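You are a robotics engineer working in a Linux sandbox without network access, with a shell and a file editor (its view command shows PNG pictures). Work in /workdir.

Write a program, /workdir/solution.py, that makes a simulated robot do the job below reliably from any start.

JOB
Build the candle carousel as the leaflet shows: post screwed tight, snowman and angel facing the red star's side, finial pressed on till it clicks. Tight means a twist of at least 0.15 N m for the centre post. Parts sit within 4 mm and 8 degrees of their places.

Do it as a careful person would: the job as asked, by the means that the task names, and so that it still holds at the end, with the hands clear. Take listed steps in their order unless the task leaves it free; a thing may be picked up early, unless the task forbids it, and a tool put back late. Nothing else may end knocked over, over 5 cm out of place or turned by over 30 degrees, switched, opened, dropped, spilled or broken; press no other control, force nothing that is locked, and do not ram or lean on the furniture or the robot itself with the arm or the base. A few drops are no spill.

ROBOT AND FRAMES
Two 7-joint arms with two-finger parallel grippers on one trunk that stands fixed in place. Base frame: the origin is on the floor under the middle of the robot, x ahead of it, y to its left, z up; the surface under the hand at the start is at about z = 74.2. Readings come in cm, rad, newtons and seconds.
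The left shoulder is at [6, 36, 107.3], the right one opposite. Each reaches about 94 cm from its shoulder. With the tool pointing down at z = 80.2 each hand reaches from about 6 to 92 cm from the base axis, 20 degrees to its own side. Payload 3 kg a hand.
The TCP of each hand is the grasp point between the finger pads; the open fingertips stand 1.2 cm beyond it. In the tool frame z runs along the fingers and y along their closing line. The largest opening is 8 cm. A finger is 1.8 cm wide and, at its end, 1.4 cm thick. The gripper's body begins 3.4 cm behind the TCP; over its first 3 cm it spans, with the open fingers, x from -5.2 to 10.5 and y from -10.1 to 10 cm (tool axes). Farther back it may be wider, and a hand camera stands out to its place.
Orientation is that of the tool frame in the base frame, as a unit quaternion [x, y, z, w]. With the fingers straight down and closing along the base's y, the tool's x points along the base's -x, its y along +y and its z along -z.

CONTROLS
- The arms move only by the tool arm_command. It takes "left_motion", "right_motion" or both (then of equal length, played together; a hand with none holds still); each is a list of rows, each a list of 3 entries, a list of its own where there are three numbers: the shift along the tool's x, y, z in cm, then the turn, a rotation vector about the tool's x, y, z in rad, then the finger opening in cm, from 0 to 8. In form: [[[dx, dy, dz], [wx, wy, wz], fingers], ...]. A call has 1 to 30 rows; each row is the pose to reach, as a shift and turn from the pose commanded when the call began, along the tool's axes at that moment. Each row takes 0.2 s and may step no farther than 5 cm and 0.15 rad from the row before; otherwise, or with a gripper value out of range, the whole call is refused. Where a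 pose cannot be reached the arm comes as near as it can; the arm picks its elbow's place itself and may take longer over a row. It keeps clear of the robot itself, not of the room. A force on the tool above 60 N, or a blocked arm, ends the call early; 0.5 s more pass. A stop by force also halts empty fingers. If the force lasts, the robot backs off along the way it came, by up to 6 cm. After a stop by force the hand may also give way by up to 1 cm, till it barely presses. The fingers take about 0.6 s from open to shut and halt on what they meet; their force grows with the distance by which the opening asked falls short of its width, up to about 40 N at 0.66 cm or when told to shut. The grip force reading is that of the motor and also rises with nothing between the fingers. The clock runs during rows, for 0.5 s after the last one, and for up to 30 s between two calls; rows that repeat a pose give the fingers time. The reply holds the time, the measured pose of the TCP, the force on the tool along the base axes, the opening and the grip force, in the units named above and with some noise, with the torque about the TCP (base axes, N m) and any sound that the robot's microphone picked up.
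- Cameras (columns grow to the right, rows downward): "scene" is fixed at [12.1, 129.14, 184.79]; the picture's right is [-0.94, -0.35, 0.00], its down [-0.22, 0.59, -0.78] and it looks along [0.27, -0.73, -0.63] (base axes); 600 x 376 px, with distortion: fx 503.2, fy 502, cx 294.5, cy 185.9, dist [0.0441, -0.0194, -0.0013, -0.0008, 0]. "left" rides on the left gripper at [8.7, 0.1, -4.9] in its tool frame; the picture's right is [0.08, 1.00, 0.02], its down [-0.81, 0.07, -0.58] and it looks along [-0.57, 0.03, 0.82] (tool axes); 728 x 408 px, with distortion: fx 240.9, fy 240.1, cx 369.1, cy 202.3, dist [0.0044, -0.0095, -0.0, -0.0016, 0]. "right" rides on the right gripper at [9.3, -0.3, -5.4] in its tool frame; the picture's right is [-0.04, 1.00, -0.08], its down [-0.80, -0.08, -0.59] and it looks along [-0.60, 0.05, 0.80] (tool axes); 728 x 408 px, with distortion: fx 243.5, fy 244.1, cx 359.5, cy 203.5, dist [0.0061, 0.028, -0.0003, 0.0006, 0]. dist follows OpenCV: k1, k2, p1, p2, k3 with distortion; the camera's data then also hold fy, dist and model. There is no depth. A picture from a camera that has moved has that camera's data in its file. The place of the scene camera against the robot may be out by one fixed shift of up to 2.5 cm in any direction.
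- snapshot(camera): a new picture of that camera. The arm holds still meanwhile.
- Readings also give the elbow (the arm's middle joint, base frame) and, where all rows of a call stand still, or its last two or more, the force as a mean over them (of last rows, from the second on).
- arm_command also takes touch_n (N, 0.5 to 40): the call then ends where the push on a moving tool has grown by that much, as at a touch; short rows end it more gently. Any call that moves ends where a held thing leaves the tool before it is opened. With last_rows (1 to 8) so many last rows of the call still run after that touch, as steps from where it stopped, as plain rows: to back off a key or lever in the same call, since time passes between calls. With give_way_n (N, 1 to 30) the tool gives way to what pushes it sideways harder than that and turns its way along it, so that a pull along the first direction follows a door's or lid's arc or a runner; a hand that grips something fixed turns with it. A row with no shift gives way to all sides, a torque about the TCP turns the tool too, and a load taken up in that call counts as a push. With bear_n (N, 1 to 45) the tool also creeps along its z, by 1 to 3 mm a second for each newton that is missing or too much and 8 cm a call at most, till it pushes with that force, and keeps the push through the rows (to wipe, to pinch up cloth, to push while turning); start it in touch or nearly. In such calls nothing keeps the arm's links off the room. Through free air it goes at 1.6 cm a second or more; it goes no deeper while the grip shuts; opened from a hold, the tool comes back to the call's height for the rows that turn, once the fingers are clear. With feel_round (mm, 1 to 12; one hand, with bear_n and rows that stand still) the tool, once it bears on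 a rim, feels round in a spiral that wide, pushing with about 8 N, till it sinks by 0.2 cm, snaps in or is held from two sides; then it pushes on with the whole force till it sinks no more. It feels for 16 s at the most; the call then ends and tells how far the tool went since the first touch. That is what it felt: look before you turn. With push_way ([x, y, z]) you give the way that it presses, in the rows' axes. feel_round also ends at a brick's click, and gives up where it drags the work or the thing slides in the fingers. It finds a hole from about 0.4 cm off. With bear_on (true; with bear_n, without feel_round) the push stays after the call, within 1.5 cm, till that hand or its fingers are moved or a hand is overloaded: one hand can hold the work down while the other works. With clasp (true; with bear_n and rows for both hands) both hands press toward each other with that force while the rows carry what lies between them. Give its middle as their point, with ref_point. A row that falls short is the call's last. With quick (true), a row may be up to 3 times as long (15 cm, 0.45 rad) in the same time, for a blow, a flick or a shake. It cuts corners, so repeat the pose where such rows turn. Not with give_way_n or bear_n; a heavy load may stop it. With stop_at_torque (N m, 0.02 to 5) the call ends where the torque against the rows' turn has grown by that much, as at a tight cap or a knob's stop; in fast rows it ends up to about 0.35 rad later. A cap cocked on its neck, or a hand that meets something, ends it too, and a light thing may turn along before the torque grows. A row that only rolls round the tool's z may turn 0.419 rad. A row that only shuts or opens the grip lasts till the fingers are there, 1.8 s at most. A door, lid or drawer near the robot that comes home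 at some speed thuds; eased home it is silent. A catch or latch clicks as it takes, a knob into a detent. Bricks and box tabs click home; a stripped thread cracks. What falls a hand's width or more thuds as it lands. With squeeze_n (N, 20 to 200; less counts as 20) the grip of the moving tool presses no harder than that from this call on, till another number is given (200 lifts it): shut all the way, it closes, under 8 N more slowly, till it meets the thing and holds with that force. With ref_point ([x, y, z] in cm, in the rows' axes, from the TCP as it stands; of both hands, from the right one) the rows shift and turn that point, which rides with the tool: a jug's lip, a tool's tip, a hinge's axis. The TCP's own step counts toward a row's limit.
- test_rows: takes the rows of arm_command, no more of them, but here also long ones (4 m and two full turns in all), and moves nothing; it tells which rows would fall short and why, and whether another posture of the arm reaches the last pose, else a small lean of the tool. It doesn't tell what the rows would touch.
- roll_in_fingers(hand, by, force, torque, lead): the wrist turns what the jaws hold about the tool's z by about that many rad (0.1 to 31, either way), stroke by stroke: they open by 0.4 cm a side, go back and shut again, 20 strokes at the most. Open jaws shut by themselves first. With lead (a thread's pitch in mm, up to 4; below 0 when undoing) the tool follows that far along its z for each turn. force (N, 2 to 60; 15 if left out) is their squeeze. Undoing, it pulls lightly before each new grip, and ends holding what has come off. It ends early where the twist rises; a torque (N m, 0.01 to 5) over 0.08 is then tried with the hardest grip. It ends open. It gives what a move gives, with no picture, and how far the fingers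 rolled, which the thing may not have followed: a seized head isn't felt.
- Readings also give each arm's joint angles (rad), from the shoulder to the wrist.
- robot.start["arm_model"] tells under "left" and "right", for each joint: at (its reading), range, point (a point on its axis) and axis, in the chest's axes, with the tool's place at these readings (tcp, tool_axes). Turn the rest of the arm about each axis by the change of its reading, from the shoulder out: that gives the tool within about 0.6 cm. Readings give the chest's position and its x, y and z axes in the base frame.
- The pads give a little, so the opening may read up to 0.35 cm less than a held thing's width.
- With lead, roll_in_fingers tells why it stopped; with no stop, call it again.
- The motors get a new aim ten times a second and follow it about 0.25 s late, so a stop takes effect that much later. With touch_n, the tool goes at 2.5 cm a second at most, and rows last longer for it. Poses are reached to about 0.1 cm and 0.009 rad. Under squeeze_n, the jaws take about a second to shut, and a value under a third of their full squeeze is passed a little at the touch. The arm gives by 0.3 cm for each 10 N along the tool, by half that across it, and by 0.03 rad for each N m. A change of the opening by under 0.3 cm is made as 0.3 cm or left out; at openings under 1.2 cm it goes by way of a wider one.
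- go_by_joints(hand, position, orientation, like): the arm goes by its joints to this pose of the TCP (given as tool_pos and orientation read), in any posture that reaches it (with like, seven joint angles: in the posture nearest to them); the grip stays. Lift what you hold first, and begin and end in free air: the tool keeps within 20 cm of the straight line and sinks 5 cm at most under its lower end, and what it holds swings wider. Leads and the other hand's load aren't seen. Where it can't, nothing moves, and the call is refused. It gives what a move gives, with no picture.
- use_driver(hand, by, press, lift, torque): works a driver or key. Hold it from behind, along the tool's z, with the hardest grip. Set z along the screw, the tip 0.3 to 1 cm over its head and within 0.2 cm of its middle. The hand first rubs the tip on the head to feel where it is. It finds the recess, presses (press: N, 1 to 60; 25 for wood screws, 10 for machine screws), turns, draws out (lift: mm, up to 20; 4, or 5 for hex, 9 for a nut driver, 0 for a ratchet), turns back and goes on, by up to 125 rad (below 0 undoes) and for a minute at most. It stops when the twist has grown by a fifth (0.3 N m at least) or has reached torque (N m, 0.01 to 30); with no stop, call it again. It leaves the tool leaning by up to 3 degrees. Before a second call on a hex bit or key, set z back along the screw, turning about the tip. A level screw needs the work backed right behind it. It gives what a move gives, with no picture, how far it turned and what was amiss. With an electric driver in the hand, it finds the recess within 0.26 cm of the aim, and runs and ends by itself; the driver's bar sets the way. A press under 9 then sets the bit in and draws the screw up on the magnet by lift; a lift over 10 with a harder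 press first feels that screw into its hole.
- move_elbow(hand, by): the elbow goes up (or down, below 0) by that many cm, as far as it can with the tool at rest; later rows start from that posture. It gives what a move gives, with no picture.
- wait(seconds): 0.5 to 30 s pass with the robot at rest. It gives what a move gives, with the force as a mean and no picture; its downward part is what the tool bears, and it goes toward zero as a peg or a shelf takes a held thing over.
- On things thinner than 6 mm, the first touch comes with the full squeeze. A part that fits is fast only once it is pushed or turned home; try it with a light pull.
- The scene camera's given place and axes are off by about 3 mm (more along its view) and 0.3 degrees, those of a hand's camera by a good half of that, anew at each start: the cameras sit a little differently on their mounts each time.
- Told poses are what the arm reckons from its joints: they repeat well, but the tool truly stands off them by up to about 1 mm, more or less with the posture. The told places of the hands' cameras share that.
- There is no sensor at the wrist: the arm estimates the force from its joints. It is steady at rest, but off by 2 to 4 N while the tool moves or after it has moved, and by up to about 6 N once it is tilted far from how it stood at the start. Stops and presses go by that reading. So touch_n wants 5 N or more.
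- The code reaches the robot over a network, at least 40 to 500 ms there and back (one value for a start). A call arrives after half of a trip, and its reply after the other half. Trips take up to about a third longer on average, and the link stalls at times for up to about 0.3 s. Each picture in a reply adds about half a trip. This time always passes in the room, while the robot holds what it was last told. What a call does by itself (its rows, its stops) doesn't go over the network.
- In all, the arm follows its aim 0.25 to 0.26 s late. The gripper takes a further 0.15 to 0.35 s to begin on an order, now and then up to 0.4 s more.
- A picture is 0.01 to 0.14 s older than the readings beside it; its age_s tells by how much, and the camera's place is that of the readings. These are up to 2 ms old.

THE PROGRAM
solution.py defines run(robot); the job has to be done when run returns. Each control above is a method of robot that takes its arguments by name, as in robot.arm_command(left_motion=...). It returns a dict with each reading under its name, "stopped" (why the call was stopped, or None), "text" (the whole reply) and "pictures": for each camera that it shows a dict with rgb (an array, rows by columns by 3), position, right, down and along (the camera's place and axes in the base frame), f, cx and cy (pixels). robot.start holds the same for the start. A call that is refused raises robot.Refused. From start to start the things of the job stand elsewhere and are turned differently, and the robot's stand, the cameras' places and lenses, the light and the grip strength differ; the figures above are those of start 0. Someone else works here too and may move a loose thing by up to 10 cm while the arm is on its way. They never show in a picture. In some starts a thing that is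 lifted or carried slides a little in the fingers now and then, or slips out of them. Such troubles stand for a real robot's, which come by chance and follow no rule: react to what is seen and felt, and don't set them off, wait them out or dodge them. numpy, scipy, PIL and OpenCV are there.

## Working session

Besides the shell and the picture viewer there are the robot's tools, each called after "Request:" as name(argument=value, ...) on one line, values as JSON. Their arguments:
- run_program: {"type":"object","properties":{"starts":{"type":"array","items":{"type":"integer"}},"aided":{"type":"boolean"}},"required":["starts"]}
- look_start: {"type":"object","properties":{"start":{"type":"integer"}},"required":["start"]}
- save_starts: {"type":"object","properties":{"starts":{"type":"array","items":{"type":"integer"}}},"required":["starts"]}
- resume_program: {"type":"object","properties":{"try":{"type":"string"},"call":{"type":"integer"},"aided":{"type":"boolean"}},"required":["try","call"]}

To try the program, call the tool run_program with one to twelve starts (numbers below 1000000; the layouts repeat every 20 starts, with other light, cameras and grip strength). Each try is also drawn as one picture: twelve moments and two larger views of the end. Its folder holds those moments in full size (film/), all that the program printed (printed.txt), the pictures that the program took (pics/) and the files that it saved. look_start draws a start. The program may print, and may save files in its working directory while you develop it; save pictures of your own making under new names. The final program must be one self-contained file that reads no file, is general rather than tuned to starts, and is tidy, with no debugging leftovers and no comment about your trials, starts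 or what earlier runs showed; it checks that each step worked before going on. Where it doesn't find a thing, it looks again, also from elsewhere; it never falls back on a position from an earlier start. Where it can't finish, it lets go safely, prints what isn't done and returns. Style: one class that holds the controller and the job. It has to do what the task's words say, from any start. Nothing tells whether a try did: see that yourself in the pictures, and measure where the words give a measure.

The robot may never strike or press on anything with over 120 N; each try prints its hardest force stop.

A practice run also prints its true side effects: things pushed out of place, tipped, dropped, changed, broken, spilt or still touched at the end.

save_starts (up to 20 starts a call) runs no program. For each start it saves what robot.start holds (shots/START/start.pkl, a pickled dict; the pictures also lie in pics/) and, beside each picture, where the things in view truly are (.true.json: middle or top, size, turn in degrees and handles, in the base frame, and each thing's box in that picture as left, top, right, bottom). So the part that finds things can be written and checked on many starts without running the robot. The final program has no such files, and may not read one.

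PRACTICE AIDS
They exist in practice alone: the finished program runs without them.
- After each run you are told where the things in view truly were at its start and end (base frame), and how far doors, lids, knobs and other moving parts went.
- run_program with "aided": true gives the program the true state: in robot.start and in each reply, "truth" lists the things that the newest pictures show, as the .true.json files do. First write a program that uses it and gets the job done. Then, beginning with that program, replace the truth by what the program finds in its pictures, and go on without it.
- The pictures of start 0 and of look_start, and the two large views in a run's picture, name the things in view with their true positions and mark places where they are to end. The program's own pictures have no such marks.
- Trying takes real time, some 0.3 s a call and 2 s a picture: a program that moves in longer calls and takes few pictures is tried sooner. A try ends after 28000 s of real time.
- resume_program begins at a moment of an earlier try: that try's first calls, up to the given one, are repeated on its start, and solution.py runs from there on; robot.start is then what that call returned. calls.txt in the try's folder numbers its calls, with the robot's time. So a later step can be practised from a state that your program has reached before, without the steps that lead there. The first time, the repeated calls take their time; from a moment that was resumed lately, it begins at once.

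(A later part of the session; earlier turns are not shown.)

```bash
cd /workdir && cat src/20_vision.py
```

```text
def project(view, points):
    c = (points - view.place).astype(np.float32) @ view.axes.T.astype(np.float32)
    depth = np.maximum(c[..., 2], 0.01)
    x, y = np.clip(c[..., 0] / depth, -3, 3), np.clip(c[..., 1] / depth, -3, 3)
    k1, k2, p1, p2, k3 = view.dist
    r2 = x * x + y * y
    gain = 1 + r2 * (k1 + r2 * (k2 + r2 * k3))
    u = view.fx * (x * gain + 2 * p1 * x * y + p2 * (r2 + 2 * x * x)) + view.cx
    v = view.fy * (y * gain + p1 * (r2 + 2 * y * y) + 2 * p2 * x * y) + view.cy
    return np.stack([np.where(r2 < view.field, u, -99), v], -1).astype(np.float32)


def pick_up(image, pixels):
    """The image's values at these pixels, zero outside it."""
    flat = pixels.reshape(-1, 2).astype(np.float32)
    grid = np.pad(flat, ((0, 1024 - len(flat) % 1024), (0, 0))).reshape(-1, 1024, 2)
    values = cv2.remap(image, grid, None, cv2.INTER_LINEAR)
    return values.reshape(-1, *image.shape[2:])[:len(flat)].reshape(pixels.shape[:-1] + image.shape[2:])


def exposed(model, points, eye):
    """Which points of a model its own body doesn't hide from the eye."""
    way = points[:, None] + unit(eye - points)[:, None] * np.geomspace(0.15, 7, 16)[:, None]
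    radius = np.interp(way[..., 2], model.z, model.r, left=0, right=0)
    return (np.hypot(way[..., 0], way[..., 1]) > radius - 0.05).all(1)


def behind(eye, points, balls):
    way, centres = points - eye, balls[:, :3] - eye
    along = unit(way) @ centres.T
    near = (centres ** 2).sum(1) - along ** 2 < balls[:, 3] ** 2
    return (near & (along > 0) & (along < np.linalg.norm(way, axis=1)[:, None])).any(1)


def unhidden(view, points, balls):
    """Which points lie in the picture, behind neither the fingers nor one of the balls."""
    seen = pick_up(view.open, project(view, points)) > 0.99
    return seen & ~behind(view.place, points, balls) if len(balls) else seen


def outline(thing, view, balls):
    """The points at which a thing shows an edge in this view, the direction across each edge, and its colour."""
    model = MODELS[thing.kind]
    eye = (view.place - thing.foot) @ thing.rot / thing.scale
    skin = np.r_[model.skin, model.marks] if thing.kind == "base" else model.skin
    edges = np.r_[model.edges, model.lines] if thing.faced else model.edges.copy()
    wings = edges[len(model.edges):]
    if thing.kind == "angel":
        outward = np.cross(wings[:, 3:6], (0, 1, 0)) * np.sign(wings[:, :1])
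        wings[:, 1] -= WING_HALF * np.sign(((eye - wings[:, :3]) * outward).sum(1) * (eye[1] - WING_Y))
    edges[:, 3:6] = np.cross(edges[:, 3:6], unit(eye - edges[:, :3]))
    rows = np.r_[skin[np.abs((unit(eye - skin[:, :3]) * skin[:, 3:6]).sum(1)) < 0.12], edges]
    rows = rows[exposed(model, rows[:, :3], eye) & (np.linalg.norm(rows[:, 3:6], axis=1) > 0.4)]
    rows = rows[unhidden(view, on(thing, rows[:, :3]), balls)]
    cells = np.round(unit(rows[:, :3] - eye) * np.linalg.norm(eye) / 0.2) @ (1, 1e3, 1e6)
    rows = rows[np.unique(cells, return_index=True)[1]]
    return on(thing, rows[:, :3]), unit(rows[:, 3:6]) @ thing.rot.T, rows[:, 6].astype(int)


def edge_offsets(view, points, across, colours, reach):
    """How far across each point the picture shows its edge, how sure that is (0 to 1), and a pixel's size there."""
    def contrast(step):
        return np.linalg.norm(pick_up(view.tones, spots + step) - pick_up(view.tones, spots - step), axis=2)

    centre = project(view, points)
    way = (project(view, points + 0.1 * across) - centre) * 10
    along = (project(view, points + 0.1 * np.cross(across, unit(points - view.place))) - centre) * 10
    pixel = 1 / np.linalg.norm(way, axis=1).clip(1, 200)
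    width, steps = np.maximum(reach, pixel), np.linspace(-2.5, 2.5, 27, dtype=np.float32)
    spots = centre[:, None] + way[:, None] * (width[:, None] * steps)[..., None]
    span = np.maximum(pixel, 0.15 * width).clip(0.05)[:, None, None]
    half = way[:, None] * span
    strength = (contrast(half) - contrast(along[:, None] * span)).clip(0) / (pick_up(view.tones, spots)[..., 0].mean(1)[:, None] + 20)
    (ahead, seen), (back, also) = (share_in(view, spots + 2.5 * side, colours[:, None]) for side in (half, -half))
    strength *= seen * also * np.exp(-steps ** 2 / 8) * (0.4 + 0.6 * np.minimum(1, 3 * np.abs(ahead - back)))
    peak = strength.max(1, keepdims=True) + 1e-6
    weight = (strength / peak) ** 6 + 1e-9
    offset = weight @ steps / weight.sum(1)
    sure = peak[:, 0] ** 2 / (peak[:, 0] ** 2 + 0.05 ** 2) * (weight @ np.exp(-steps ** 2 / 2)) / weight.sum(1)
    return offset * width, sure, pixel


def fit(thing, views, balls, freedom, reaches=(0.3, 0.3, 0.2, 0.15, 0.1, 0.07, 0.05)):
    """Draws a thing's outline onto the edges in the views.

    Each row of freedom is a likely error of the first guess: shift, turn about its middle, and growth.
    """
    thing = SimpleNamespace(**vars(thing))
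    used = np.zeros(len(freedom))
    for reach in reaches:
        middle = middle_of(thing)
        matrix, pull = np.eye(len(freedom)), -used
        for view in views:
            points, across, colours = outline(thing, view, balls)
            offset, sure, pixel = edge_offsets(view, points, across, colours, reach)
            arm = points - middle
            slope = np.c_[across, np.cross(arm, across), (arm * across).sum(1)] @ freedom.T
            weighted = slope.T * sure / (pixel ** 2 + 0.07 ** 2)
            matrix, pull = matrix + weighted @ slope, pull + weighted @ offset * 1.2
        amounts = np.linalg.solve(matrix, pull)
        used += amounts
        step = amounts @ freedom
        thing.foot = middle + step[:3] + turn(step[3:6]) @ (thing.foot - middle) * (1 + step[6])
        thing.rot, thing.scale = turn(step[3:6]) @ thing.rot, thing.scale * (1 + step[6])
    return thing


def remount(view, error):
    """Corrects a view for its camera's mounting error: a shift and a turn in the camera's own axes."""
    view.place = view.place + error[:3] @ view.axes
    view.axes = turn(error[3:]).T @ view.axes


def calibrate(base, views):
    """Fits the base and both cameras' mounting errors to the views; returns the base and the errors."""
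    spread = np.r_[1, 1, 1, 0.1, 0.05, np.tile([0.12, 0.12, 0.2, 0.0025, 0.0025, 0.0025], 2)]
    errors = np.zeros((2, 6))
    for reach in (0.3, 0.3, 0.2, 0.2, 0.15, 0.1, 0.1, 0.07, 0.07, 0.07):
        matrix, pull = np.diag(6 / spread ** 2), -6 * np.r_[np.zeros(5), errors.ravel()] / spread ** 2
        for view in views:
            view, k = SimpleNamespace(**vars(view)), list(SIDE).index(view.hand)
            remount(view, errors[k])
            points, across, colours = outline(base, view, [])
            offset, sure, pixel = edge_offsets(view, points, across, colours, reach)
            arm, slope = points - base.foot, np.zeros((len(points), 17))
            slope[:, :5] = np.c_[across, np.cross(arm, across)[:, 2], (arm * across).sum(1)]
            slope[:, 5 + 6 * k:11 + 6 * k] = -np.c_[across @ view.axes.T, np.cross(points - view.place, across) @ view.axes.T]
            weighted = slope.T * sure / (pixel ** 2 + 0.07 ** 2)
            matrix, pull = matrix + weighted @ slope, pull + weighted @ offset * 1.2
        step = np.linalg.solve(matrix, pull)
        base = thing_at("base", base.foot + step[:3], spun(step[3]) @ base.rot, base.scale * (1 + step[4]))
        errors += step[5:].reshape(2, 6)
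    return base, dict(zip(SIDE, errors))


def new_view(picture, hand, tool_place, tool_rot, opening):
    """A hand camera's picture, with its log colours and a mask of what the hand itself doesn't cover."""
    k1, k2, _, _, k3 = dist = [float(k) for k in picture["dist"]]
    r2 = np.linspace(0, 7, 71)
    folded = r2[1 + r2 * (3 * k1 + r2 * (5 * k2 + r2 * 7 * k3)) < 0.4]
    smooth = cv2.GaussianBlur(picture["rgb"].astype(np.float32), (0, 0), 0.7)
    opponents = np.float32([[0.33, 1, 0.5], [0.34, -1, 0.5], [0.33, 0, -1]])
    view = SimpleNamespace(hand=hand, place=np.array(picture["position"], float),
                           axes=np.array([picture["right"], picture["down"], picture["along"]], float),
                           fx=float(picture["f"]), fy=float(picture["fy"]), cx=float(picture["cx"]),
                           cy=float(picture["cy"]), dist=dist, field=min(folded, default=7.0),
                           tones=smooth @ opponents, shades=np.log(smooth + 7) @ opponents,
                           open=np.zeros(smooth.shape[:2], np.float32))
    view.rgb = picture["rgb"]  # DEV
    view.open[3:-3, 3:-3] = 1
    boxes = hand_boxes(opening, (view.place - tool_place) @ tool_rot)[:7] + [[(-0.15,) * 3, (0.15,) * 3]]
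    for box in box_points(boxes):
        border = np.linspace(box[:, None], box, 9).reshape(-1, 3)
        pixels = project(view, border @ tool_rot.T + tool_place)
        cv2.fillConvexPoly(view.open, cv2.convexHull(pixels[pixels[:, 0] != -99].astype(np.int32)), 0)
    return view


def shades_at(view, points):
    return pick_up(view.shades, project(view, points[unhidden(view, points, [])]))


def ramp(values, none, full):
    return ((values - none) / (full - none)).clip(0, 1)


def classify(view, palette, table_points):
    """Gives each pixel its likeness to each colour. Shade, lit by the table, is warmer; glints in brass count as brass."""
    table = shades_at(view, table_points)
    view.level = np.percentile(table[:, 0] if len(table) > 20 else view.shades[..., 0], 60)
    board, (_, deck, table) = palette[0], (palette - palette[0]).astype(np.float32)
    light, redness, yellowness = np.moveaxis(view.shades - np.float32(board + (view.level, 0, 0)), 2, 0)
    warm = yellowness / deck[2]
    tan = (redness * table[1] + yellowness * table[2]) / (table[1:] @ table[1:])
    tinge = redness - deck[1] * np.minimum(warm, 0.6 + 0.4 * warm)
    cast = (table[1] - deck[1] * table[2] / deck[2]) * tan.clip(0, 1.3)
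    red, green = ramp(tinge - cast.clip(0), 0.1, 0.32), ramp(cast.clip(None, 0) - tinge, 0.05, 0.2) * ramp(redness, 0.16, 0.04)
    plain, yellow = 1 - red - green, yellowness + 0.25 * (light - deck[0]).clip(-1.2, 0)
    around = cv2.morphologyEx(cv2.blur(yellow, (9, 9)), cv2.MORPH_OPEN, np.ones((45, 45)))
    brass = plain * ramp(yellow - around.clip(0.9 * deck[2]), 0.08, 0.3)
    brass = cv2.morphologyEx(brass, cv2.MORPH_CLOSE, cv2.getStructuringElement(cv2.MORPH_ELLIPSE, (9, 9)))
    shares = [red, green, plain * ramp(warm + 0.6 * light.clip(-0.8, 0), 0, -0.7),
              plain * ramp(tan, 1, 0.6) * ramp(light + tan, 0.1, 0.5), plain * ramp(light, -0.3, -0.9) * ramp(warm, 1.5, 0.9),
              brass, plain * ramp(tan, 0.4, 0.8) * (1 - brass), plain * ramp(np.abs(tan), 0.45, 0.2) * ramp(light, 0.5, 0.25)]
    view.shares = (255 * np.stack(shares, 2)).astype(np.uint8)


def learnt_palette(views, base):
    """The palette as one camera shows it, from the base and the table and boards round it."""
    def shades(points):
        return np.vstack([shades_at(view, points) - (view.level, 0, 0) for view in views])

    white = np.median(shades(on(base, rays(12) + (*PEGS["snowman"], DECK))), 0)
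    deck = np.median(shades(on(base, np.r_[rays(20) * 2.6, rays(30) * 9.3] + DECK * UP)), 0)
    table = np.median(shades(base.foot + lattice(range(-30, -14, 2), range(-40, 40, 2), [0]).reshape(-1, 3)), 0)
    beside = shades(base.foot + lattice(range(-14, 8), range(-36, 36), [0.9]).reshape(-1, 3))
    board = white - (0.75, 0.05, 0.09)
    return np.array([np.median(np.r_[[board], beside[(np.abs(beside - board) < (0.4, 0.1, 0.13)).all(1)]], 0), deck, table])


def share_in(view, pixels, colours):
    """How much of the given colours the view shows at these pixels, and whether it shows them at all."""
    u = (pixels[..., 0] + 0.5).clip(0, view.open.shape[1] - 1).astype(int)
    v = (pixels[..., 1] + 0.5).clip(0, view.open.shape[0] - 1).astype(int)
    return view.shares[v, u, colours] * view.open[v, u] / 255, view.open[v, u]


def share_at(view, points, colours):
    return share_in(view, project(view, points), colours)


def mean_share(views, points, *colours):
    """How much of these colours the views show at each point, on average."""
    total, count = 0, 0.25 * np.sqrt(len(views))
    for view in views:
        share, seen = share_at(view, points[..., None, :], [COLOURS.index(colour) for colour in colours])
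        total, count = total + share.sum(-1), count + seen[..., 0]
    return total / count


def lattice(xs, ys, zs):
    return np.stack(np.meshgrid(xs, ys, zs, indexing="ij"), -1).astype(np.float32)


def paint_match(kind, feet, rots, scale, views, contour=0.0):
    """For each pose, how much of the part's paint the views show where it would be, less what shows beside it.

    With contour, any change of shade across its contour counts too, by that weight.
    """
    paint = MODELS[kind].paint
    colours = paint[:, 6].astype(int)
    points = (rots @ paint[:, :3].T).transpose(0, 2, 1) * np.reshape(scale, (-1, 1, 1)) + feet[:, None]
    normals = (rots @ paint[:, 3:6].T).transpose(0, 2, 1)
    total, count = 0, 1e-6
    for view in views:
        cosine = np.einsum("nj,njk->nk", unit(view.place - points.mean(1)), rots) @ paint[:, 3:6].T
        facing, grazing = (cosine - 0.1).clip(0, 0.4), (0.45 - np.abs(cosine)).clip(0)
        facing /= facing.sum(1, keepdims=True) + 3
        share, seen = share_at(view, points, colours)
        total, count = total + (share * facing).sum(1), count + ((seen + 0.05) * facing).sum(1)
        if kind != "base":
            outer = project(view, points + 0.4 * normals)
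            rim = -0.8 * share_in(view, outer, colours)[0]
            if contour:
                change = pick_up(view.shades, outer) - pick_up(view.shades, project(view, points - 0.25 * normals))
                rim += contour * seen * np.minimum(1, np.abs(change) @ np.float32([1, 2, 1.5]))
            total = total + (rim * grazing).sum(1) / (grazing.sum(1) + 0.1) * facing.sum(1)
    return total / count


def edge_match(thing, views, balls):
    """The share of a thing's outline that lies on an edge in the views."""
    sure = np.concatenate([edge_offsets(view, *outline(thing, view, balls), 0.1)[1] for view in views])
    return sure.sum() / (len(sure) + 20)


def climb(score, starts, spread, rounds=6, count=80):
    """The parameters with the best score, by random steps that shrink, and that score."""
    random, pool = np.random.default_rng(0), np.array(starts, float)
    for k in range(rounds + 1):
        scores = score(pool)
        best = pool[np.argsort(-scores)[:8]]
        steps = random.normal(size=(count, len(spread))) * spread * 0.7 ** k
        pool = np.r_[best, best[random.integers(len(best), size=count)] + steps]
    return best[0], scores.max()


def peaks(values, points, count, least, spacing):
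    values, points, found = values.ravel(), points.reshape(-1, 3), []
    values, points = values[values > least], points[values > least]
    while len(values) and len(found) < count:
        found.append(points[values.argmax()].astype(float))
        far = np.linalg.norm((points - found[-1]) * (1, 1, 0.4), axis=1) > spacing
        values, points = values[far], points[far]
    return found


def find_base(views, heights, last=None):
    """The base by its coloured discs and its star, or None; last is where it was seen before."""
    def score(poses):
        return paint_match("base", poses[:, :3], spun(poses[:, 3]), poses[:, 4].clip(0.88, 1.12), views)

    loose, scale = last is None, last.scale if last else 1
    points = lattice(np.arange(25, 95, 0.6), np.arange(-45, 50, 0.6), np.add(heights, DECK))
    blue = ndimage.uniform_filter(mean_share(views, points, "blue"), (3, 3, 1))
    yaws = np.radians(np.arange(0, 360, 8))
    feet = [seed - spun(yaws) @ (*PEGS["angel"], DECK)
            for seed in peaks(blue - ndimage.uniform_filter(blue, (13, 13, 1)), points, 12, 0.1, 1.2)]
    feet += [np.tile(last.foot, (len(yaws), 1))] if last else []
    if not feet:
        return None
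    starts = np.vstack([np.c_[rows, yaws, np.full(len(yaws), scale)] for rows in feet])
    pose, match = climb(score, starts, [0.5, 0.5, 0.4 * loose, 0.08, 0.03 * loose], 8, 200)
    if match < 0.3:
        return None
    base = thing_at("base", pose[:3], spun(pose[3]), pose[4])
    freedom = np.diag([1, 1, loose, 0, 0, 0.1, 0.05 * loose])
    return fit(base, views, [], freedom, (0.5, 0.5, 0.4, 0.3, 0.3, 0.2, 0.2, 0.1, 0.1))


def freedom_of(thing, shift, tilt, spin=0.0):
    """Likely errors of a part's pose, for fit."""
    turns = np.c_[np.zeros((3, 3)), thing.rot.T * [[tilt], [tilt], [spin]], np.zeros(3)]
    return np.r_[np.eye(7)[:3] * shift, turns]


def reversed_part(thing):
    key = UP * KEYS[thing.kind][1]
    return thing_at(thing.kind, on(thing, 2 * key), thing.rot @ DOWN, thing.scale)


def rated(thing, views, balls):
    """Marks a part with how well the views bear it out, from 0 to 1."""
    thing.paint = paint_match(thing.kind, thing.foot[None], thing.rot[None], thing.scale, views)[0]
    thing.match = edge_match(thing, views, balls) * np.clip(thing.paint / FULL_PAINT.get(thing.kind, 0.55), 0, 1) ** 0.7
    return thing


def best_fit(guesses, views, balls):
    """The best pose near one of the guesses, or None. Poses in which a part rests on a flat top are preferred."""
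    found = []
    for guess in guesses:
        free = fit(guess, views, balls, freedom_of(guess, 0.5, 0.15))
        found.append((rated(free, views, balls).match - 0.06, free))
        for tilt in [0] + LYING[guess.kind]:
            if min(abs(np.arccos(pose.rot[2, 2].clip(-1, 1)) - tilt) for pose in (guess, free)) < 0.45:
                flat = fit(inclined(free if tilt else guess, tilt), views, balls, np.diag([0.5, 0.5, 0.5, 0, 0, 0.1 * tilt, 0]))
                found.append((rated(flat, views, balls).match, flat))
    return max(found, key=lambda pair: pair[0], default=(0, None))[1]


def part_near(kind, seed, views, balls, scale, table):
    """The pose of a part, standing or lying with its key colour near the seed, that fits the views best."""
    model, key = MODELS[kind], KEYS[kind][1] * scale

    def poses(rows):
        rots = turn(rows[:, 3:] @ np.eye(3)[:2])
        return rows[:, :3] - rots[:, :, 2] * key, rots

    def score(rows):
        feet, rots = poses(rows)
        rise = rots[:, 2, 2:]
        low = feet[:, 2] + scale * (model.z * rise - model.r * np.sqrt(1.001 - rise ** 2)).min(1) - table
        return paint_match(kind, feet, rots, scale, views, 0.4) - 0.3 * np.abs(low - low.clip(-0.1, 3))

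    upright = [(*seed[:2], table + ground * scale + key, 0, 0) for ground in (0, 0.9, DECK)]
    lying = [(*(seed + way * slide), -way[1] * tilt, way[0] * tilt)
             for way in rays(20) for slide in (-1.2, 0, 1.2) for tilt in (1.15, 1.57, 2.0)]
    guesses = []
    for starts, tilt in ((upright, 0), (lying, 0.15))[:1 + len(LYING[kind])]:
        row, match = climb(score, starts, [0.35, 0.35, 0.35, tilt, tilt], 5, 50)
        if match > 0.25:
            feet, rots = poses(row[None])
            guess = thing_at(kind, feet[0], rots[0], scale)
            guesses += [guess, reversed_part(guess)] if tilt else [guess]
    return best_fit(guesses, views, balls)


def best_views(views, point, count=5):
    showing = [view for view in views if unhidden(view, point[None], [])[0]]
    return sorted(showing, key=lambda view: np.linalg.norm(view.place - point) / view.fx)[:count]


def find_parts(kind, count, views, known, scale, table, area=((25, 92), (-55, 68))):
    """Up to so many parts of a kind in the area, apart from the known things; the surest first."""
    levels = np.r_[1.2, 2.2, 3.2, KEYS[kind][1] + np.array([0, 0.9, 2.5])] * scale
    points = lattice(np.arange(*area[0], 0.5), np.arange(*area[1], 0.5), table + levels)
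    blur = np.interp(KEYS[kind][1], MODELS[kind].z, MODELS[kind].r) * 1.2
    share = ndimage.gaussian_filter(mean_share(views, points, KEYS[kind][0]), (blur, blur, 0))
    values = share - 0.8 * ndimage.uniform_filter(share, (15, 15, 1))
    if kind == "snowman":
        values *= ramp(ndimage.maximum_filter(mean_share(views, points, "black", "board"), (15, 15, 11)), 0, 0.6)
    taken, balls = all_balls([thing for thing in known if thing.kind != "fan"]), screens(known)
    values[values > 0.12] *= ball_gaps(points[values > 0.12], taken) > 0.6
    found = []
    for seed in peaks(values, points, count + 7, max(0.12, 0.4 * values.max()), 2.2):
        found.append(part_near(kind, seed, best_views(views, seed), balls, scale, table))
    DEBUG[:] = found  # DEV
    chosen = []
    for thing in sorted(filter(None, found), key=lambda thing: -thing.match):
        if thing.match > 0.33 and np.median(ball_gaps(balls_of(thing)[:, :3], np.r_[taken, all_balls(chosen)])) > 0.2:
            chosen.append(thing)
    return chosen[:count]


def with_facing(thing, views, balls):
    """A figure turned about its axis so that its wings, or its nose and buttons, are where the views show them."""
    model, spins = MODELS[thing.kind], spun(np.radians(np.arange(0, 360, 3)))
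    evidence = np.zeros(len(spins))
    for view in views:
        eye = (view.place - thing.foot) @ thing.rot / thing.scale

        def all_round(places):
            local = (np.array(places) @ spins.transpose(0, 2, 1)).reshape(-1, 3)
            seen = exposed(model, local, eye) & unhidden(view, on(thing, local), balls)
            return on(thing, local), seen.reshape(len(spins), -1)

        if thing.kind == "snowman":
            points, seen = all_round(FACE)
            dark = (pick_up(view.shades, project(view, points)) @ (-1, 1, 0.3)).reshape(seen.shape)
            spot = dark - np.maximum(np.roll(dark, 5, 0), np.roll(dark, -5, 0))
            evidence += (np.tanh(spot.clip(0) / 0.3) * seen).sum(1) / len(FACE)
        else:
            points, seen = all_round(model.lines[:, :3])
            along = (model.lines[:, 3:6] @ spins.transpose(0, 2, 1)).reshape(-1, 3) @ thing.rot.T
            colours = np.full(len(points), COLOURS.index("brass"))
            sure = edge_offsets(view, points, unit(np.cross(along, view.place - points)), colours, 0.12)[1]
            evidence += ((sure.reshape(seen.shape) - 0.25) * seen).mean(1)
            points, seen = all_round(model.marks[:, :3])
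            shares = share_at(view, points[:, None], [COLOURS.index(name) for name in ("brass", "blue", "board")])[0]
            evidence += ((shares @ (0.5, -0.5, -0.5)).reshape(seen.shape) * seen).mean(1)
    evidence = ndimage.gaussian_filter1d(np.repeat(evidence, 3), 3, mode="wrap")
    best = evidence.argmax()
    faced = thing_at(thing.kind, thing.foot, thing.rot @ spun(np.radians(best - 1)), thing.scale, True)
    faced.certainty = evidence[best] - np.roll(evidence, -best)[25:-25].max()
    if thing.kind == "angel":
        faced = fit(faced, views, balls, freedom_of(faced, 0.2, 0.01 if stands(thing) else 0.1, 0.15), (0.15, 0.1, 0.07, 0.05, 0.05))
    return faced


def leaflet_points(poses, across, upward, depth=0.0):
    """Points of a leaning leaflet for poses (x, y, z, yaw, width, lean); across and upward run from 0 to 1."""
    _, _, _, yaw, width, lean = poses.T[..., None]
    run = upward * 0.76 * width
    local = np.stack([run * np.cos(lean) + depth, (across - 0.5) * width, run * np.sin(lean) - depth], -1)
    return local @ spun(yaw[:, 0]).transpose(0, 2, 1) + poses[:, None, :3]


def find_leaflet(views, base):
    """Balls that cover the leaflet, which leans behind the base."""
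    run, rim = np.linspace(0.04, 0.96, 14), np.ones(14)

    def border(poses, inset):
        across = np.r_[run, rim * inset, rim * (1 - inset)]
        return mean_share(views, leaflet_points(poses, across, np.r_[rim * inset, run, run]), "white").mean(1)

    starts = [(*(base.foot + (x, y, 0)), yaw, 42, 0.95)
              for x in range(10, 28, 2) for y in range(-16, 17, 3) for yaw in (-0.25, 0, 0.25)]
    pose, _ = climb(lambda poses: sum(border(poses, inset) - border(poses, -inset) for inset in (0.02, 0.06)),
                    starts, [1.2, 1.5, 0, 0.08, 2, 0.03], 8, 100)
    across, upward = np.meshgrid(np.linspace(0.03, 0.97, 17), np.linspace(0.03, 1, 14))
    points = leaflet_points(pose[None], across.ravel(), upward.ravel(), 0.9)[0]
    return np.c_[points, np.full(len(points), 2.0)]


def find_brink(views, base):
    """The table's front edge, as its x at y = 0 and its slope; unlike the floor's lines, it lies alike in all views."""
    def score(lines):
        points = np.stack(np.broadcast_arrays(lines[:, :1] + lines[:, 1:] * ys, ys, base.foot[2]), -1)
        total, count = 0, 0.5 * len(ys)
        for view in views:
            inner, outer = (project(view, points + (shift, 0, 0)) for shift in (0.7, -0.7))
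            seen = pick_up(view.open, inner) * pick_up(view.open, outer)
            change = np.abs(pick_up(view.shades, inner) - pick_up(view.shades, outer)) @ np.float32([1, 4, 3])
            total, count = total + (seen * change.clip(0, 0.8)).sum(1), count + seen.sum(1)
        return total / count

    ys = np.arange(-45, 56, 2.5)
    starts = [(base.foot[0] - slope * base.foot[1] - depth, slope)
              for depth in np.arange(22, 50, 0.5) for slope in np.arange(-0.3, 0.3, 0.015)]
    return climb(score, starts, [0.3, 0.008], 3)[0]


def find_boards(views, cells):
    """A mask of the cells that the grey boards cover."""
    grey = ndimage.binary_opening(mean_share(views, cells, "board") > 0.35, iterations=1)
    labels, count = ndimage.label(ndimage.binary_dilation(grey, iterations=2))
    boards = np.zeros(grey.shape, np.uint8)
    for label in range(1, count + 1):
        spots = np.argwhere(grey & (labels == label))[:, ::-1]
        box = cv2.minAreaRect(spots.astype(np.float32))
        if len(spots) > 200 and 18 < min(box[1]) and max(box[1]) < 70:
            cv2.fillConvexPoly(boards, np.round(cv2.boxPoints(box)).astype(np.int32), 1)
    return boards > 0


def refitted(part, views, balls):
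    """The best pose for a part near where it is thought to be."""
    plain = thing_at(part.kind, part.foot, part.rot, part.scale)
    fresh = part_near(part.kind, on(part, KEYS[part.kind][1] * UP), views, balls, part.scale, part.foot[2] - 2)
    guesses = [moved(plain, slide * part.rot[:, 2], np.eye(3)) for slide in (0, -0.8, 0.8)]
    return best_fit(guesses + [fresh] * bool(fresh), views, balls)


def slid(part, view, tool_place, tool_rot):
    """Where a view shows a held part, which can slide between the pads and swivel a little."""
    def settled(guess, play):
        freedom = np.zeros((3, 7))
        freedom[0, :3] = play * unit(UP - tool_rot[:, 1] * tool_rot[2, 1])
        freedom[1, :3] = 0.3 * np.cross(freedom[0, :3], tool_rot[:, 1])
        freedom[2, :6] = 0.03 * play * np.r_[np.cross(tool_rot[:, 1], middle_of(guess) - tool_place), tool_rot[:, 1]]
        return rated(fit(guess, [view], [], freedom, (0.2, 0.15, 0.1, 0.07, 0.05, 0.05)), [view], [])

    here = settled(part, 0.03)
    best = max((settled(moved(part, -drop * UP, np.eye(3)), 0.15) for drop in np.arange(0, 2.2, 0.35)), key=lambda seen: seen.match)
    DEBUG[:] = here, best  # DEV
    return best if best.match > max(here.match + 0.06, 0.3) and apart(best, part) > 0.25 else part


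DEBUG = []  # DEV
```

```bash
cd /workdir && sed -n 1,430p src/30_builder.py
```

```text
# The leaflet's steps after the base, in order: each part and the place of its foot on the base.
STEPS = ([("post", (0, 0, BOSS_TOP))] + [(kind, (*peg, DECK)) for kind, peg in PEGS.items()]
         + [("candle", (*cup, DECK + 0.05)) for cup in CUPS]
         + [("fan", (0, 0, BOSS_TOP + 14.95)), ("finial", (0, 0, BOSS_TOP + 17.8))])
# How far each part sinks onto or into its seat.
SINKS = {"post": 1.15, "tree": 1.2, "angel": 1.2, "snowman": 1.2, "candle": 1.45, "fan": 4.05, "finial": 1.2}
FIGURES, ON_POST = ("angel", "snowman"), ("post", "fan", "finial")
CELLS = lattice(np.arange(15, 100, 0.5), np.arange(-70, 80, 0.5), [0])[:, :, 0]
LEAST_MATCH, LEAST_BASE_MATCH = 0.33, 0.22
LEAST_TWIST = 0.25


class CarouselBuilder:
    """Finds the parts with the hand cameras, plans grasps that clear everything, and follows the leaflet."""

    def __init__(self, robot):
        self.robot, self.state = robot, robot.start
        self.arms = {hand: new_arm(robot.start, hand) for hand in SIDE}
        self.palettes = {hand: PALETTE for hand in SIDE}
        self.mounting = {hand: np.zeros(6) for hand in SIDE}
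        self.asked = {hand: 8.0 for hand in SIDE}
        self.lens, self.gaze, self.holds = {}, {}, {}
        for hand in SIDE:
            picture, (place, rot) = robot.start["pictures"][hand], self.pose(hand)
            self.lens[hand], self.gaze[hand] = (picture["position"] - place) @ rot, np.array(picture["along"]) @ rot
        self.table, self.bare, self.leaflet = 74.2, np.ones(CELLS.shape[:2], bool), np.zeros((0, 4))
        self.relief = np.full(CELLS.shape[:2], self.table + 23.5)
        self.base = self.home = self.held = self.active = self.doubted = None
        self.loose, self.done, self.clicked, self.rise = [], [], False, 0.0

    # Moving

    def pose(self, hand):
        return np.array(self.state[hand + "_tool_pos"]), Rotation.from_quat(self.state[hand + "_orientation"]).as_matrix()

    def angles(self, hand):
        return np.array(self.state[hand + "_joint angles"])

    def opening(self, hand):
        return self.state[hand + "_gripper_width"]

    def command(self, control, **arguments):
        """Calls a control; raises where it is refused or the held part has left the fingers."""
        try:
            self.state = getattr(self.robot, control)(**arguments)
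        except self.robot.Refused as refusal:
            raise RuntimeError(f"{control} was refused: {refusal}") from None
        log_call(self, control, arguments)  # DEV
        self.clicked |= any(sound in str(self.state.get("heard")) for sound in ("snap", "click"))
        if self.held and self.opening(self.active) < 0.2:
            lost, self.held = self.carried(), None
            self.release_to_room(lost, fallen=True)
            raise RuntimeError(f"the {lost.kind} slipped out of the fingers")

    def fingers(self, hand, opening, **options):
        self.asked[hand] = float(min(opening, 8))
        self.command("arm_command", **{hand + "_motion": [[[0, 0, 0], [0, 0, 0], self.asked[hand]]]}, **options)

    def glide(self, hand, place, rot=None, step=1.0, touch=12):
        """Moves the tool in a straight line, stopping at a touch; tells whether it got there."""
        here, now = self.pose(hand)
        shift, twist = (place - here) @ now, Rotation.from_matrix(now.T @ (now if rot is None else rot)).as_rotvec()
        count = int(min(28, 1 + max(np.linalg.norm(shift), 8 * np.linalg.norm(twist)) / step))
        rows = [[(shift * f).tolist(), (twist * f).tolist(), self.asked[hand]] for f in np.arange(1, count + 1) / count]
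        self.command("arm_command", **{hand + "_motion": rows + rows[-1:]}, **({"touch_n": touch} if touch else {}))
        return not self.state["stopped"] and np.linalg.norm(self.pose(hand)[0] - place) < 0.7

    def press(self, hand, force, **options):
        self.command("arm_command", **{hand + "_motion": [[[0, 0, 0], [0, 0, 0], 0]] * 6}, bear_n=force,
                     push_way=(-self.pose(hand)[1][2]).tolist(), **options)

    def route(self, hand, place, rot):
        """The lowest free way to a pose: the tool's stops and their joint angles, joined to the ends by plumb lines."""
        arm, (here, now), balls = self.arms[hand], self.pose(hand), self.obstacles(hand)
        first, last = self.angles(hand), postures(arm, place[None], rot[None])[0][0]
        count = 2 + int(max(np.linalg.norm((place - here)[:2]) / 25, np.abs(last - first)[:6].max() / 1.1))
        between = np.linspace(first, last, count)
        rots, ways = np.r_[[now], forward(arm, between)[1][1:-1], [rot]], []
        for level in min(here[2], place[2]) + np.array([0, 1.5, 3, 5, 8, 11, 15, 19, 23, 28, 34, 40]):
            stops = np.linspace(here, place, count).clip((-999, -999, level))
            angles, room = postures(arm, stops, rots, between)
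            if level <= here[2]:
                angles[0], room[0] = first, 1
            if room[1:].min() < 0.01 or room[0] < -0.1:
                continue
            path = np.vstack([np.linspace(a, b, 6 + int(np.abs(b - a).max() / 0.03)) for a, b in zip(angles, angles[1:])])
            places, turns = forward(arm, path)[:2]
            gaps = [*hand_gaps(places, turns, self.opening(hand), self.lens[hand], balls, self.ground),
                    link_gaps(arm, path, balls, self.ground)]
            if self.held:
                bulk = bulk_of(self.held)
                centres = bulk[:, :3] @ turns.transpose(0, 2, 1) + places[:, None]
                gaps.append([(np.minimum(ball_gaps(c, balls), c[:, 2] - self.ground(c)) - bulk[:, 3]).min() for c in centres])
            ways.append((np.min(gaps), stops, rots, angles))
            if ways[-1][0] > 1.6:
                break
        gap, *way = max(ways, key=lambda option: option[0], default=[0])
        if gap < 0.8:
            log(self, "no way", [round(w[0], 1) for w in ways], here, place, first, last)  # DEV
            raise RuntimeError("there is no free way for the arm")
        return way

    def follow_route(self, hand, place, rot):
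        stops, rots, angles = self.route(hand, place, rot)
        free = stops[0, 2] < self.pose(hand)[0][2] + 0.1 or self.glide(hand, stops[0])
        for stop, attitude, like in zip(stops[1:], rots[1:], angles[1:]):
            if free:
                self.command("go_by_joints", hand=hand, position=stop.tolist(), like=like.tolist(),
                             orientation=Rotation.from_matrix(attitude).as_quat().tolist())
                free = not self.state["stopped"]
        return free and (stops[-1, 2] < place[2] + 0.1 or self.glide(hand, place, rot, touch=8))

    def travel(self, hand, place, rot):
        """Goes to a pose; where there is no direct way, by way of a pose high on the hand's own side."""
        if self.active not in (hand, None):
            self.park(self.active)
        self.active, held = hand, self.held
        try:
            arrived = self.follow_route(hand, place, rot)
        except RuntimeError as trouble:
            log(self, "DETOUR", trouble)  # DEV
            if self.held is not held:
                raise trouble
            high = np.array([52, 30 * SIDE[hand], self.table + 34])
            arrived = self.follow_route(hand, high, spun(-0.8 * SIDE[hand]) @ DOWN) and self.follow_route(hand, place, rot)
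        if not arrived:
            raise RuntimeError("the arm was stopped on its way")

    def park(self, hand):
        self.travel(hand, np.array([40, 50 * SIDE[hand], self.table + 35]), spun(-0.8 * SIDE[hand]) @ DOWN)
        self.active = None

    # What is where

    def seat(self, step):
        kind, foot = step[0], on(self.base, step[1])
        return thing_at(kind, foot + self.rise * (kind in ON_POST) * UP, self.base.rot, self.base.scale, kind in FIGURES)

    def things(self, without=None):
        fixed = [self.base] + [self.seat(step) for step in self.done] if self.base else []
        return [thing for thing in fixed + self.loose if thing is not without]

    def carried(self):
        return moved(self.held, *self.pose(self.active))

    def forget(self, thing):
        self.loose = [other for other in self.loose if other is not thing]

    def release_to_room(self, thing, fallen=False):
        """Enters a thing that has left the hand among the others."""
        if fallen:
            thing.foot[2] = self.ground(thing.foot)
        if thing.kind == "base":
            self.base = thing_at("base", (*thing.foot[:2], self.table), spun(heading(thing.rot[:, 0])), thing.scale)
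        else:
            self.loose.append(thing)

    def ground(self, points):
        """The height of the table, a board or the base's deck under each point."""
        cell = np.round((points[..., :2] - CELLS[0, 0, :2]) * 2).astype(int).clip(0, np.array(self.relief.shape) - 1)
        height = self.relief[cell[..., 0], cell[..., 1]]
        if not self.base:
            return height
        over = np.linalg.norm(points[..., :2] - self.base.foot[:2], axis=-1) < 10.1 * self.base.scale
        return np.maximum(height, over * (self.table + DECK * self.base.scale))

    def obstacles(self, hand, without=None):
        other = next(name for name in SIDE if name != hand)
        place, rot = self.pose(other)
        return np.r_[all_balls(self.things(without)), self.leaflet, [(*(place - 8 * rot[:, 2]), 12)],
                     link_balls(self.arms[other], self.angles(other)[None])[0]]

    def free_spot(self, wish, radius, without):
        """A spot of bare table near the wished one, with room for the hand round it."""
        cells = CELLS[ndimage.distance_transform_edt(self.bare) > 2 * radius][::3]
        if not len(cells):
            raise RuntimeError("there is no free spot on the table")
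        balls = np.vstack([self.leaflet[:17]] + [bulk_of(thing) for thing in self.things(without)]) * (1, 1, 0, 1)
        cost = np.linalg.norm(cells[:, :2] - wish, axis=1) + 0.3 * (radius + 9 - ball_gaps(cells, balls)).clip(0) ** 2
        return cells[cost.argmin()] + self.table * UP

    # Looking

    def colour(self, view):
        classify(view, self.palettes[view.hand], CELLS[40:130:4, 40:260:4][self.bare[40:130:4, 40:260:4]] + self.table * UP)

    def look(self, hand):
        reply = self.robot.snapshot(camera=hand)
        view = new_view(reply["pictures"][hand], hand, *self.pose(hand), self.opening(hand))
        log_view(self, view, reply)  # DEV
        remount(view, self.mounting[hand])
        self.colour(view)
        return view

    def look_down(self, hand, stations):
        """Pictures from high over the table, at those stations (x, y, yaw) that the arm gets to."""
        views, shoulder = [], self.arms[hand].points[0, :2]
        for x, y, yaw in stations:
            out = (x, y) - shoulder
            place = np.r_[shoulder + unit(out) * np.clip(np.linalg.norm(out), 38, 74), self.table + 28]
            try:
                self.travel(hand, place, spun(yaw) @ DOWN)
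            except RuntimeError:
                continue
            views.append(self.look(hand))
        return views

    def look_round(self, attempt):
        """Pictures of both sides of the table from all round; each attempt uses other stations."""
        stations = [(70, -3, 22, 4), (0, -3, 22, 10), (-90, -3, 22, 6), (-170, 0, 20, 5), (-140, -14, 12, 0)]
        (x, y), views = self.home[:2] + [(0, 0), (-12, 0), (4, 0), (-20, 0)][attempt % 4], []
        for hand in sorted(SIDE, key=lambda name: name != self.active):
            yaws = np.radians([np.clip(yaw + 35 * (attempt % 3), -170, 80) * SIDE[hand] for yaw, *_ in stations])
            views += self.look_down(hand, [(x + dx - back * np.cos(yaw), y + dy * SIDE[hand] - back * np.sin(yaw), yaw)
                                           for yaw, (_, dx, dy, back) in zip(yaws, stations)])
        return views

    def seek_base(self):
        """Looks from ever more places till the base is found; returns the pictures."""
        heights, views = self.table + np.array([0] if self.base else [-0.9, 0, 0.9]), []
        for x, y, yaw in ((55, 17, 0), (48, 10, -0.8), (66, 20, -1.6), (40, 25, 0.6)):
            for hand in sorted(SIDE, key=lambda name: name != self.active):
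                views += self.look_down(hand, [(x, y * SIDE[hand], yaw * SIDE[hand])])
            base = len(views) > 1 and find_base(views[-4:], heights, self.base)
            if base:
                self.base, self.table = base, base.foot[2]
                return views
        raise RuntimeError("the base was not found")

    def track_base(self, views, balls):
        """Follows the base in those views that show it well; tells whether it is about where it was."""
        marks = on(self.base, MODELS["base"].paint[:, :3])
        views = [view for view in views if np.linalg.norm(view.place - self.base.foot) < 55 and unhidden(view, marks, []).mean() > 0.4]
        if not views:
            return True
        base = fit(self.base, views, balls, np.diag([0.5, 0.5, 0, 0, 0, 0.05, 0]))
        if rated(base, views, balls).match < LEAST_BASE_MATCH + 0.1 or base.paint < 0.45:
            other = find_base(views, [self.table], self.base)
            if other and rated(other, views, balls).match * other.paint > 1.3 * base.match * base.paint:
                base = other
        log_fit(self, "track", base, views)  # DEV
        if base.match < LEAST_BASE_MATCH:
            return False
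        near = apart(base, self.base) < 1 and base.rot[:, 0] @ self.base.rot[:, 0] > 0.98
        self.base = base
        return near

    def survey(self):
        """Tunes the cameras on the base, and maps the leaflet, the boards and the parts."""
        for hand in SIDE:
            place = self.pose(hand)[0]
            self.glide(hand, place.clip((-999, -999, self.table + 32)))
            self.park(hand)
        for _ in range(3):
            self.seek_base()
            self.home = self.base.foot
            views = self.look_round(0)
            if self.track_base(views, []) and all(rated(self.base, [view], []).paint > 0.2 for view in views[::len(views) - 1]):
                break
        for hand in SIDE:
            self.palettes[hand] = learnt_palette([view for view in views if view.hand == hand], self.base)
        for view in views:
            self.colour(view)
        self.base, self.mounting = calibrate(self.base, views)
        for view in views:
            remount(view, self.mounting[view.hand])
        self.table, self.leaflet = self.base.foot[2], find_leaflet(views, self.base)
        log_fit(self, "survey", rated(self.base, views, []), views)  # DEV
        self.take_stock(views)
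        self.map_table(views)
        for attempt in (1, 2):
            if any(self.missing(kind) for kind in KEYS):
                self.take_stock(self.look_round(attempt))

    def map_table(self, views):
        """Notes where the table is bare, and the heights of the boards, their collars and any clutter."""
        scale, cells = self.base.scale, CELLS + self.table * UP
        boards = find_boards(views, cells + 0.9 * scale * UP)
        bare = ndimage.gaussian_filter(mean_share(views, cells, "wood", "white", "brass") - mean_share(views, cells, "black"), 2) > 0.45
        front, slope = find_brink(views, self.base)
        top = (CELLS[..., 0] > front + slope * CELLS[..., 1] + 2.5) & ~boards
        self.bare = (bare | (np.linalg.norm(cells - self.base.foot, axis=2) < 12 * scale)) & top
        clutter = ndimage.binary_opening(top & ~self.bare & (np.abs(CELLS[..., 1] - self.home[1]) > 45), np.ones((12, 12)))
        odd = mean_share(views, cells + 1.8 * scale * UP, "wood", "brass", "red") > 0.45
        collars = ndimage.binary_closing(odd & ndimage.binary_erosion(boards), iterations=2)
        uncollared = all_balls([thing for thing in self.loose if thing.kind not in ("candle", "post")]) * (1, 1, 0, 1)
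        collars[collars] = ball_gaps(CELLS[collars], uncollared) > 0.9
        collars = ndimage.binary_opening(collars, np.ones((3, 3)))
        self.relief = self.table + scale * np.max([0.9 * boards, 2.4 * collars, 7 * clutter], 0)

    def missing(self, kind):
        return sum(step[0] == kind and step not in self.done for step in STEPS) - sum(part.kind == kind for part in self.loose)

    def take_stock(self, views, **area):
        """Adds the missing parts that these views show."""
        for kind in KEYS:
            if self.missing(kind) > 0:
                found = find_parts(kind, self.missing(kind), views, self.things(), self.base.scale, self.table, **area)
                for part in found:  # DEV
                    log_fit(self, "stock", part, views)  # DEV
                self.loose += found

    def viewpoint(self, hand, thing, views):
        """A free pose from which the camera sees a thing closely, and from another side than in the views."""
        target, arm, lens = middle_of(thing), self.arms[hand], self.lens[hand]
        nearest = {"base": 19, "post": 21, "fan": 15, "finial": 11.5}.get(thing.kind, 13)
        tilts, distances, spins = np.array(list(itertools.product((-0.3, 0, 0.3), nearest * 1.2 ** np.arange(6), range(24)))).T
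        rots = SPINS[spins.astype(int)] @ turn(np.outer(tilts, (0, -1, 0))) @ DOWN
        ways = -rots @ self.gaze[hand]
        eyes = target + ways * distances[:, None]
        places, balls = eyes - rots @ lens, self.obstacles(hand)
        angles, room = postures(arm, places, rots)
        gaps = [np.minimum(*hand_gaps(places + up * UP, rots, 8, lens, balls, self.ground)) for up in (0, 5, 10, 15)]
        free = (room > 0.15) & (np.min(gaps, 0) > 2.2) & (link_gaps(arm, angles, balls, self.ground) > 2.5)
        others, points = screens(self.things(thing)), balls_of(thing)[:, :3]
        score = -3 * np.array([behind(eye, points, others + (0, 0, 0, 0.5)).mean() for eye in eyes])
        score -= 1.2 * np.log(distances) + 0.12 * np.abs(angles - self.angles(hand)).max(1)
        if views:
            score += 1.5 * np.arccos((ways @ unit(np.array([view.place for view in views]) - target).T).clip(0.3, 1)).min(1)
        if thing.kind in FIGURES:
            score += 0.5 * tilts * stands(thing) - 0.6 * thing.faced * ways @ thing.rot[:, 1] * (1 if thing.kind == "snowman" else -1)
        if not free.any():
            raise RuntimeError(f"the camera can't get to the {thing.kind}")
        best = np.where(free, score, -np.inf).argmax()
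        return places[best], rots[best]

    def close_views(self, thing):
        """Yields a growing list of close pictures of a thing, from two on."""
        side = "left" if thing.foot[1] > 0 else "right"
        hand, views = (self.active or side) if abs(thing.foot[1]) < 14 else side, []
        while len(views) < 6:
            self.travel(hand, *self.viewpoint(hand, thing, views))
            if self.asked[hand] < 8:
                self.fingers(hand, 8)
            views.append(self.look(hand))
            if len(views) > 1:
                yield views

    def inspect_base(self):
        for _ in range(3):
            if self.track_base(next(self.close_views(self.base)), screens(self.things())):
                return
            self.seek_base()

    def inspect(self, part):
        """Measures a loose part in close pictures, following it if it has moved; one that they don't show is forgotten."""
        for views in self.close_views(part):
            balls = screens(self.things(part))
            if np.linalg.norm((part.foot - self.base.foot)[:2]) < 12:
                self.track_base(views, screens(self.things()))
            found = refitted(part, views[-3:], balls)
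            if found.match < LEAST_MATCH + 0.1:
                area = part.foot[:2, None] + (-15, 15)
                found = max([found] + find_parts(part.kind, 1, views[-3:], self.things(part), part.scale, self.table, area),
                            key=lambda thing: thing.match)
            sure, steady = found.match >= LEAST_MATCH, apart(found, part) < 0.5 and found.rot[:, 2] @ part.rot[:, 2] > 0.98
            if sure and (part.kind == "angel" or part.kind == "snowman" and stands(found)):
                found = rated(with_facing(found, views, balls), views, balls)
                steady &= found.certainty > 0.1 and part.faced and found.rot[:, 0] @ part.rot[:, 0] > 0.995
            log_fit(self, f"inspect{len(views)}", found, views)  # DEV
            if sure:
                vars(part).update(vars(found if found.faced else levelled(found)))
            if len(views) >= 3 and (steady or len(views) == 6) and sure:
                self.check_neighbours(part, views)
                return True
            if len(views) >= 4 and not sure:
                break
        self.forget(part)
        return False

    def check_neighbours(self, part, views):
        """Brings the loose parts round a part up to date."""
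        for other in [other for other in self.loose if other is not part and apart(other, part) < 16]:
            balls = screens(self.things(other))
            seeing = [view for view in views if unhidden(view, balls_of(other)[:, :3], balls).mean() > 0.7]
            if len(seeing) > 1 and rated(other, seeing, balls).match < LEAST_MATCH:
                area = other.foot[:2, None] + (-12, 12)
                for found in find_parts(other.kind, 1, views, self.things(other), other.scale, self.table, area):
                    log_fit(self, "neighbour", found, views)  # DEV
                    vars(other).update(vars(found))
        self.take_stock(views, area=part.foot[:2, None] + (-14, 14))

    def locate(self, seat):
        """A freshly measured loose part for a seat: the one that is there already, or else the easiest to reach."""
        for attempt in range(1, 6):
            parts = [part for part in self.loose if part.kind == seat.kind]
            for part in sorted(parts, key=lambda part: apart(part, seat) - 8 * min(3, self.room_round(part))
                               - 99 * (apart(part, seat) < 2)):
                if self.inspect(part):
                    return part
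            views = self.look_round(attempt)
            self.track_base(views, screens(self.things()))
            self.take_stock(views)
        raise RuntimeError(f"the {seat.kind} was not found")

    def room_round(self, part):
        balls = bulk_of(part)
        return (ball_gaps(balls[:, :3], all_balls(self.things(part))) - balls[:, 3]).min()

    # Planning grasps

    def holds_for(self, hand, thing):
        if (hand, thing.kind) not in self.holds:
            self.holds[hand, thing.kind] = holds_of(thing.kind, thing.scale, self.lens[hand])
        return self.holds[hand, thing.kind]

    def ratings(self, hand, thing, without, least=0.0):
        """How well each hold of a thing in this pose clears the room and suits the arm; minus infinity where it doesn't."""
        holds, arm, balls = self.holds_for(hand, thing), self.arms[hand], self.obstacles(hand, without)
        places, rots = holds.places @ thing.rot.T + thing.foot, thing.rot @ holds.rots
        room, clear = np.where(rots[..., 2, 2] < 0.05, 0.35, -1), np.full(rots.shape[:2], 0.5)
        for back, up in ((0, 0), (5.5, 0), (3, 12)):
            ok = room > 0.08
            if ok.any():
                angles, spare = postures(arm, places.mean(0)[ok] - back * rots[ok][:, :, 2] + up * UP, rots[ok])
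                room[ok] = np.minimum(room[ok], spare)
                clear[ok] = np.minimum(clear[ok], 0.3 * (link_gaps(arm, angles, balls, self.ground) - 1))
        clear = np.where((room > 0.08) & (clear > 0) & np.isfinite(holds.merit), clear, -9)
        rots = np.broadcast_to(rots, (*clear.shape, 3, 3))
        for back, up in ((0, 0), (2.5, 0), (5.5, 0), (0, 2.5), (0, 5.5), (5.5, 6), (0, 11), (5.5, 13)):
            for chunk in np.array_split(np.argwhere(clear > least), 8):
                k = tuple(chunk.T)
                if len(chunk):
                    fingers, body = hand_gaps(places[k] - back * rots[k][:, :, 2] + up * UP, rots[k], holds.opening[k],
                                              self.lens[hand], balls, self.ground)
                    clear[k] = np.minimum(clear[k], np.minimum(fingers - 0.05, 0.5 * (body - 0.3)))
        return np.where(clear > least, 3 * clear + 2 * room + holds.merit / 2, -np.inf)
```

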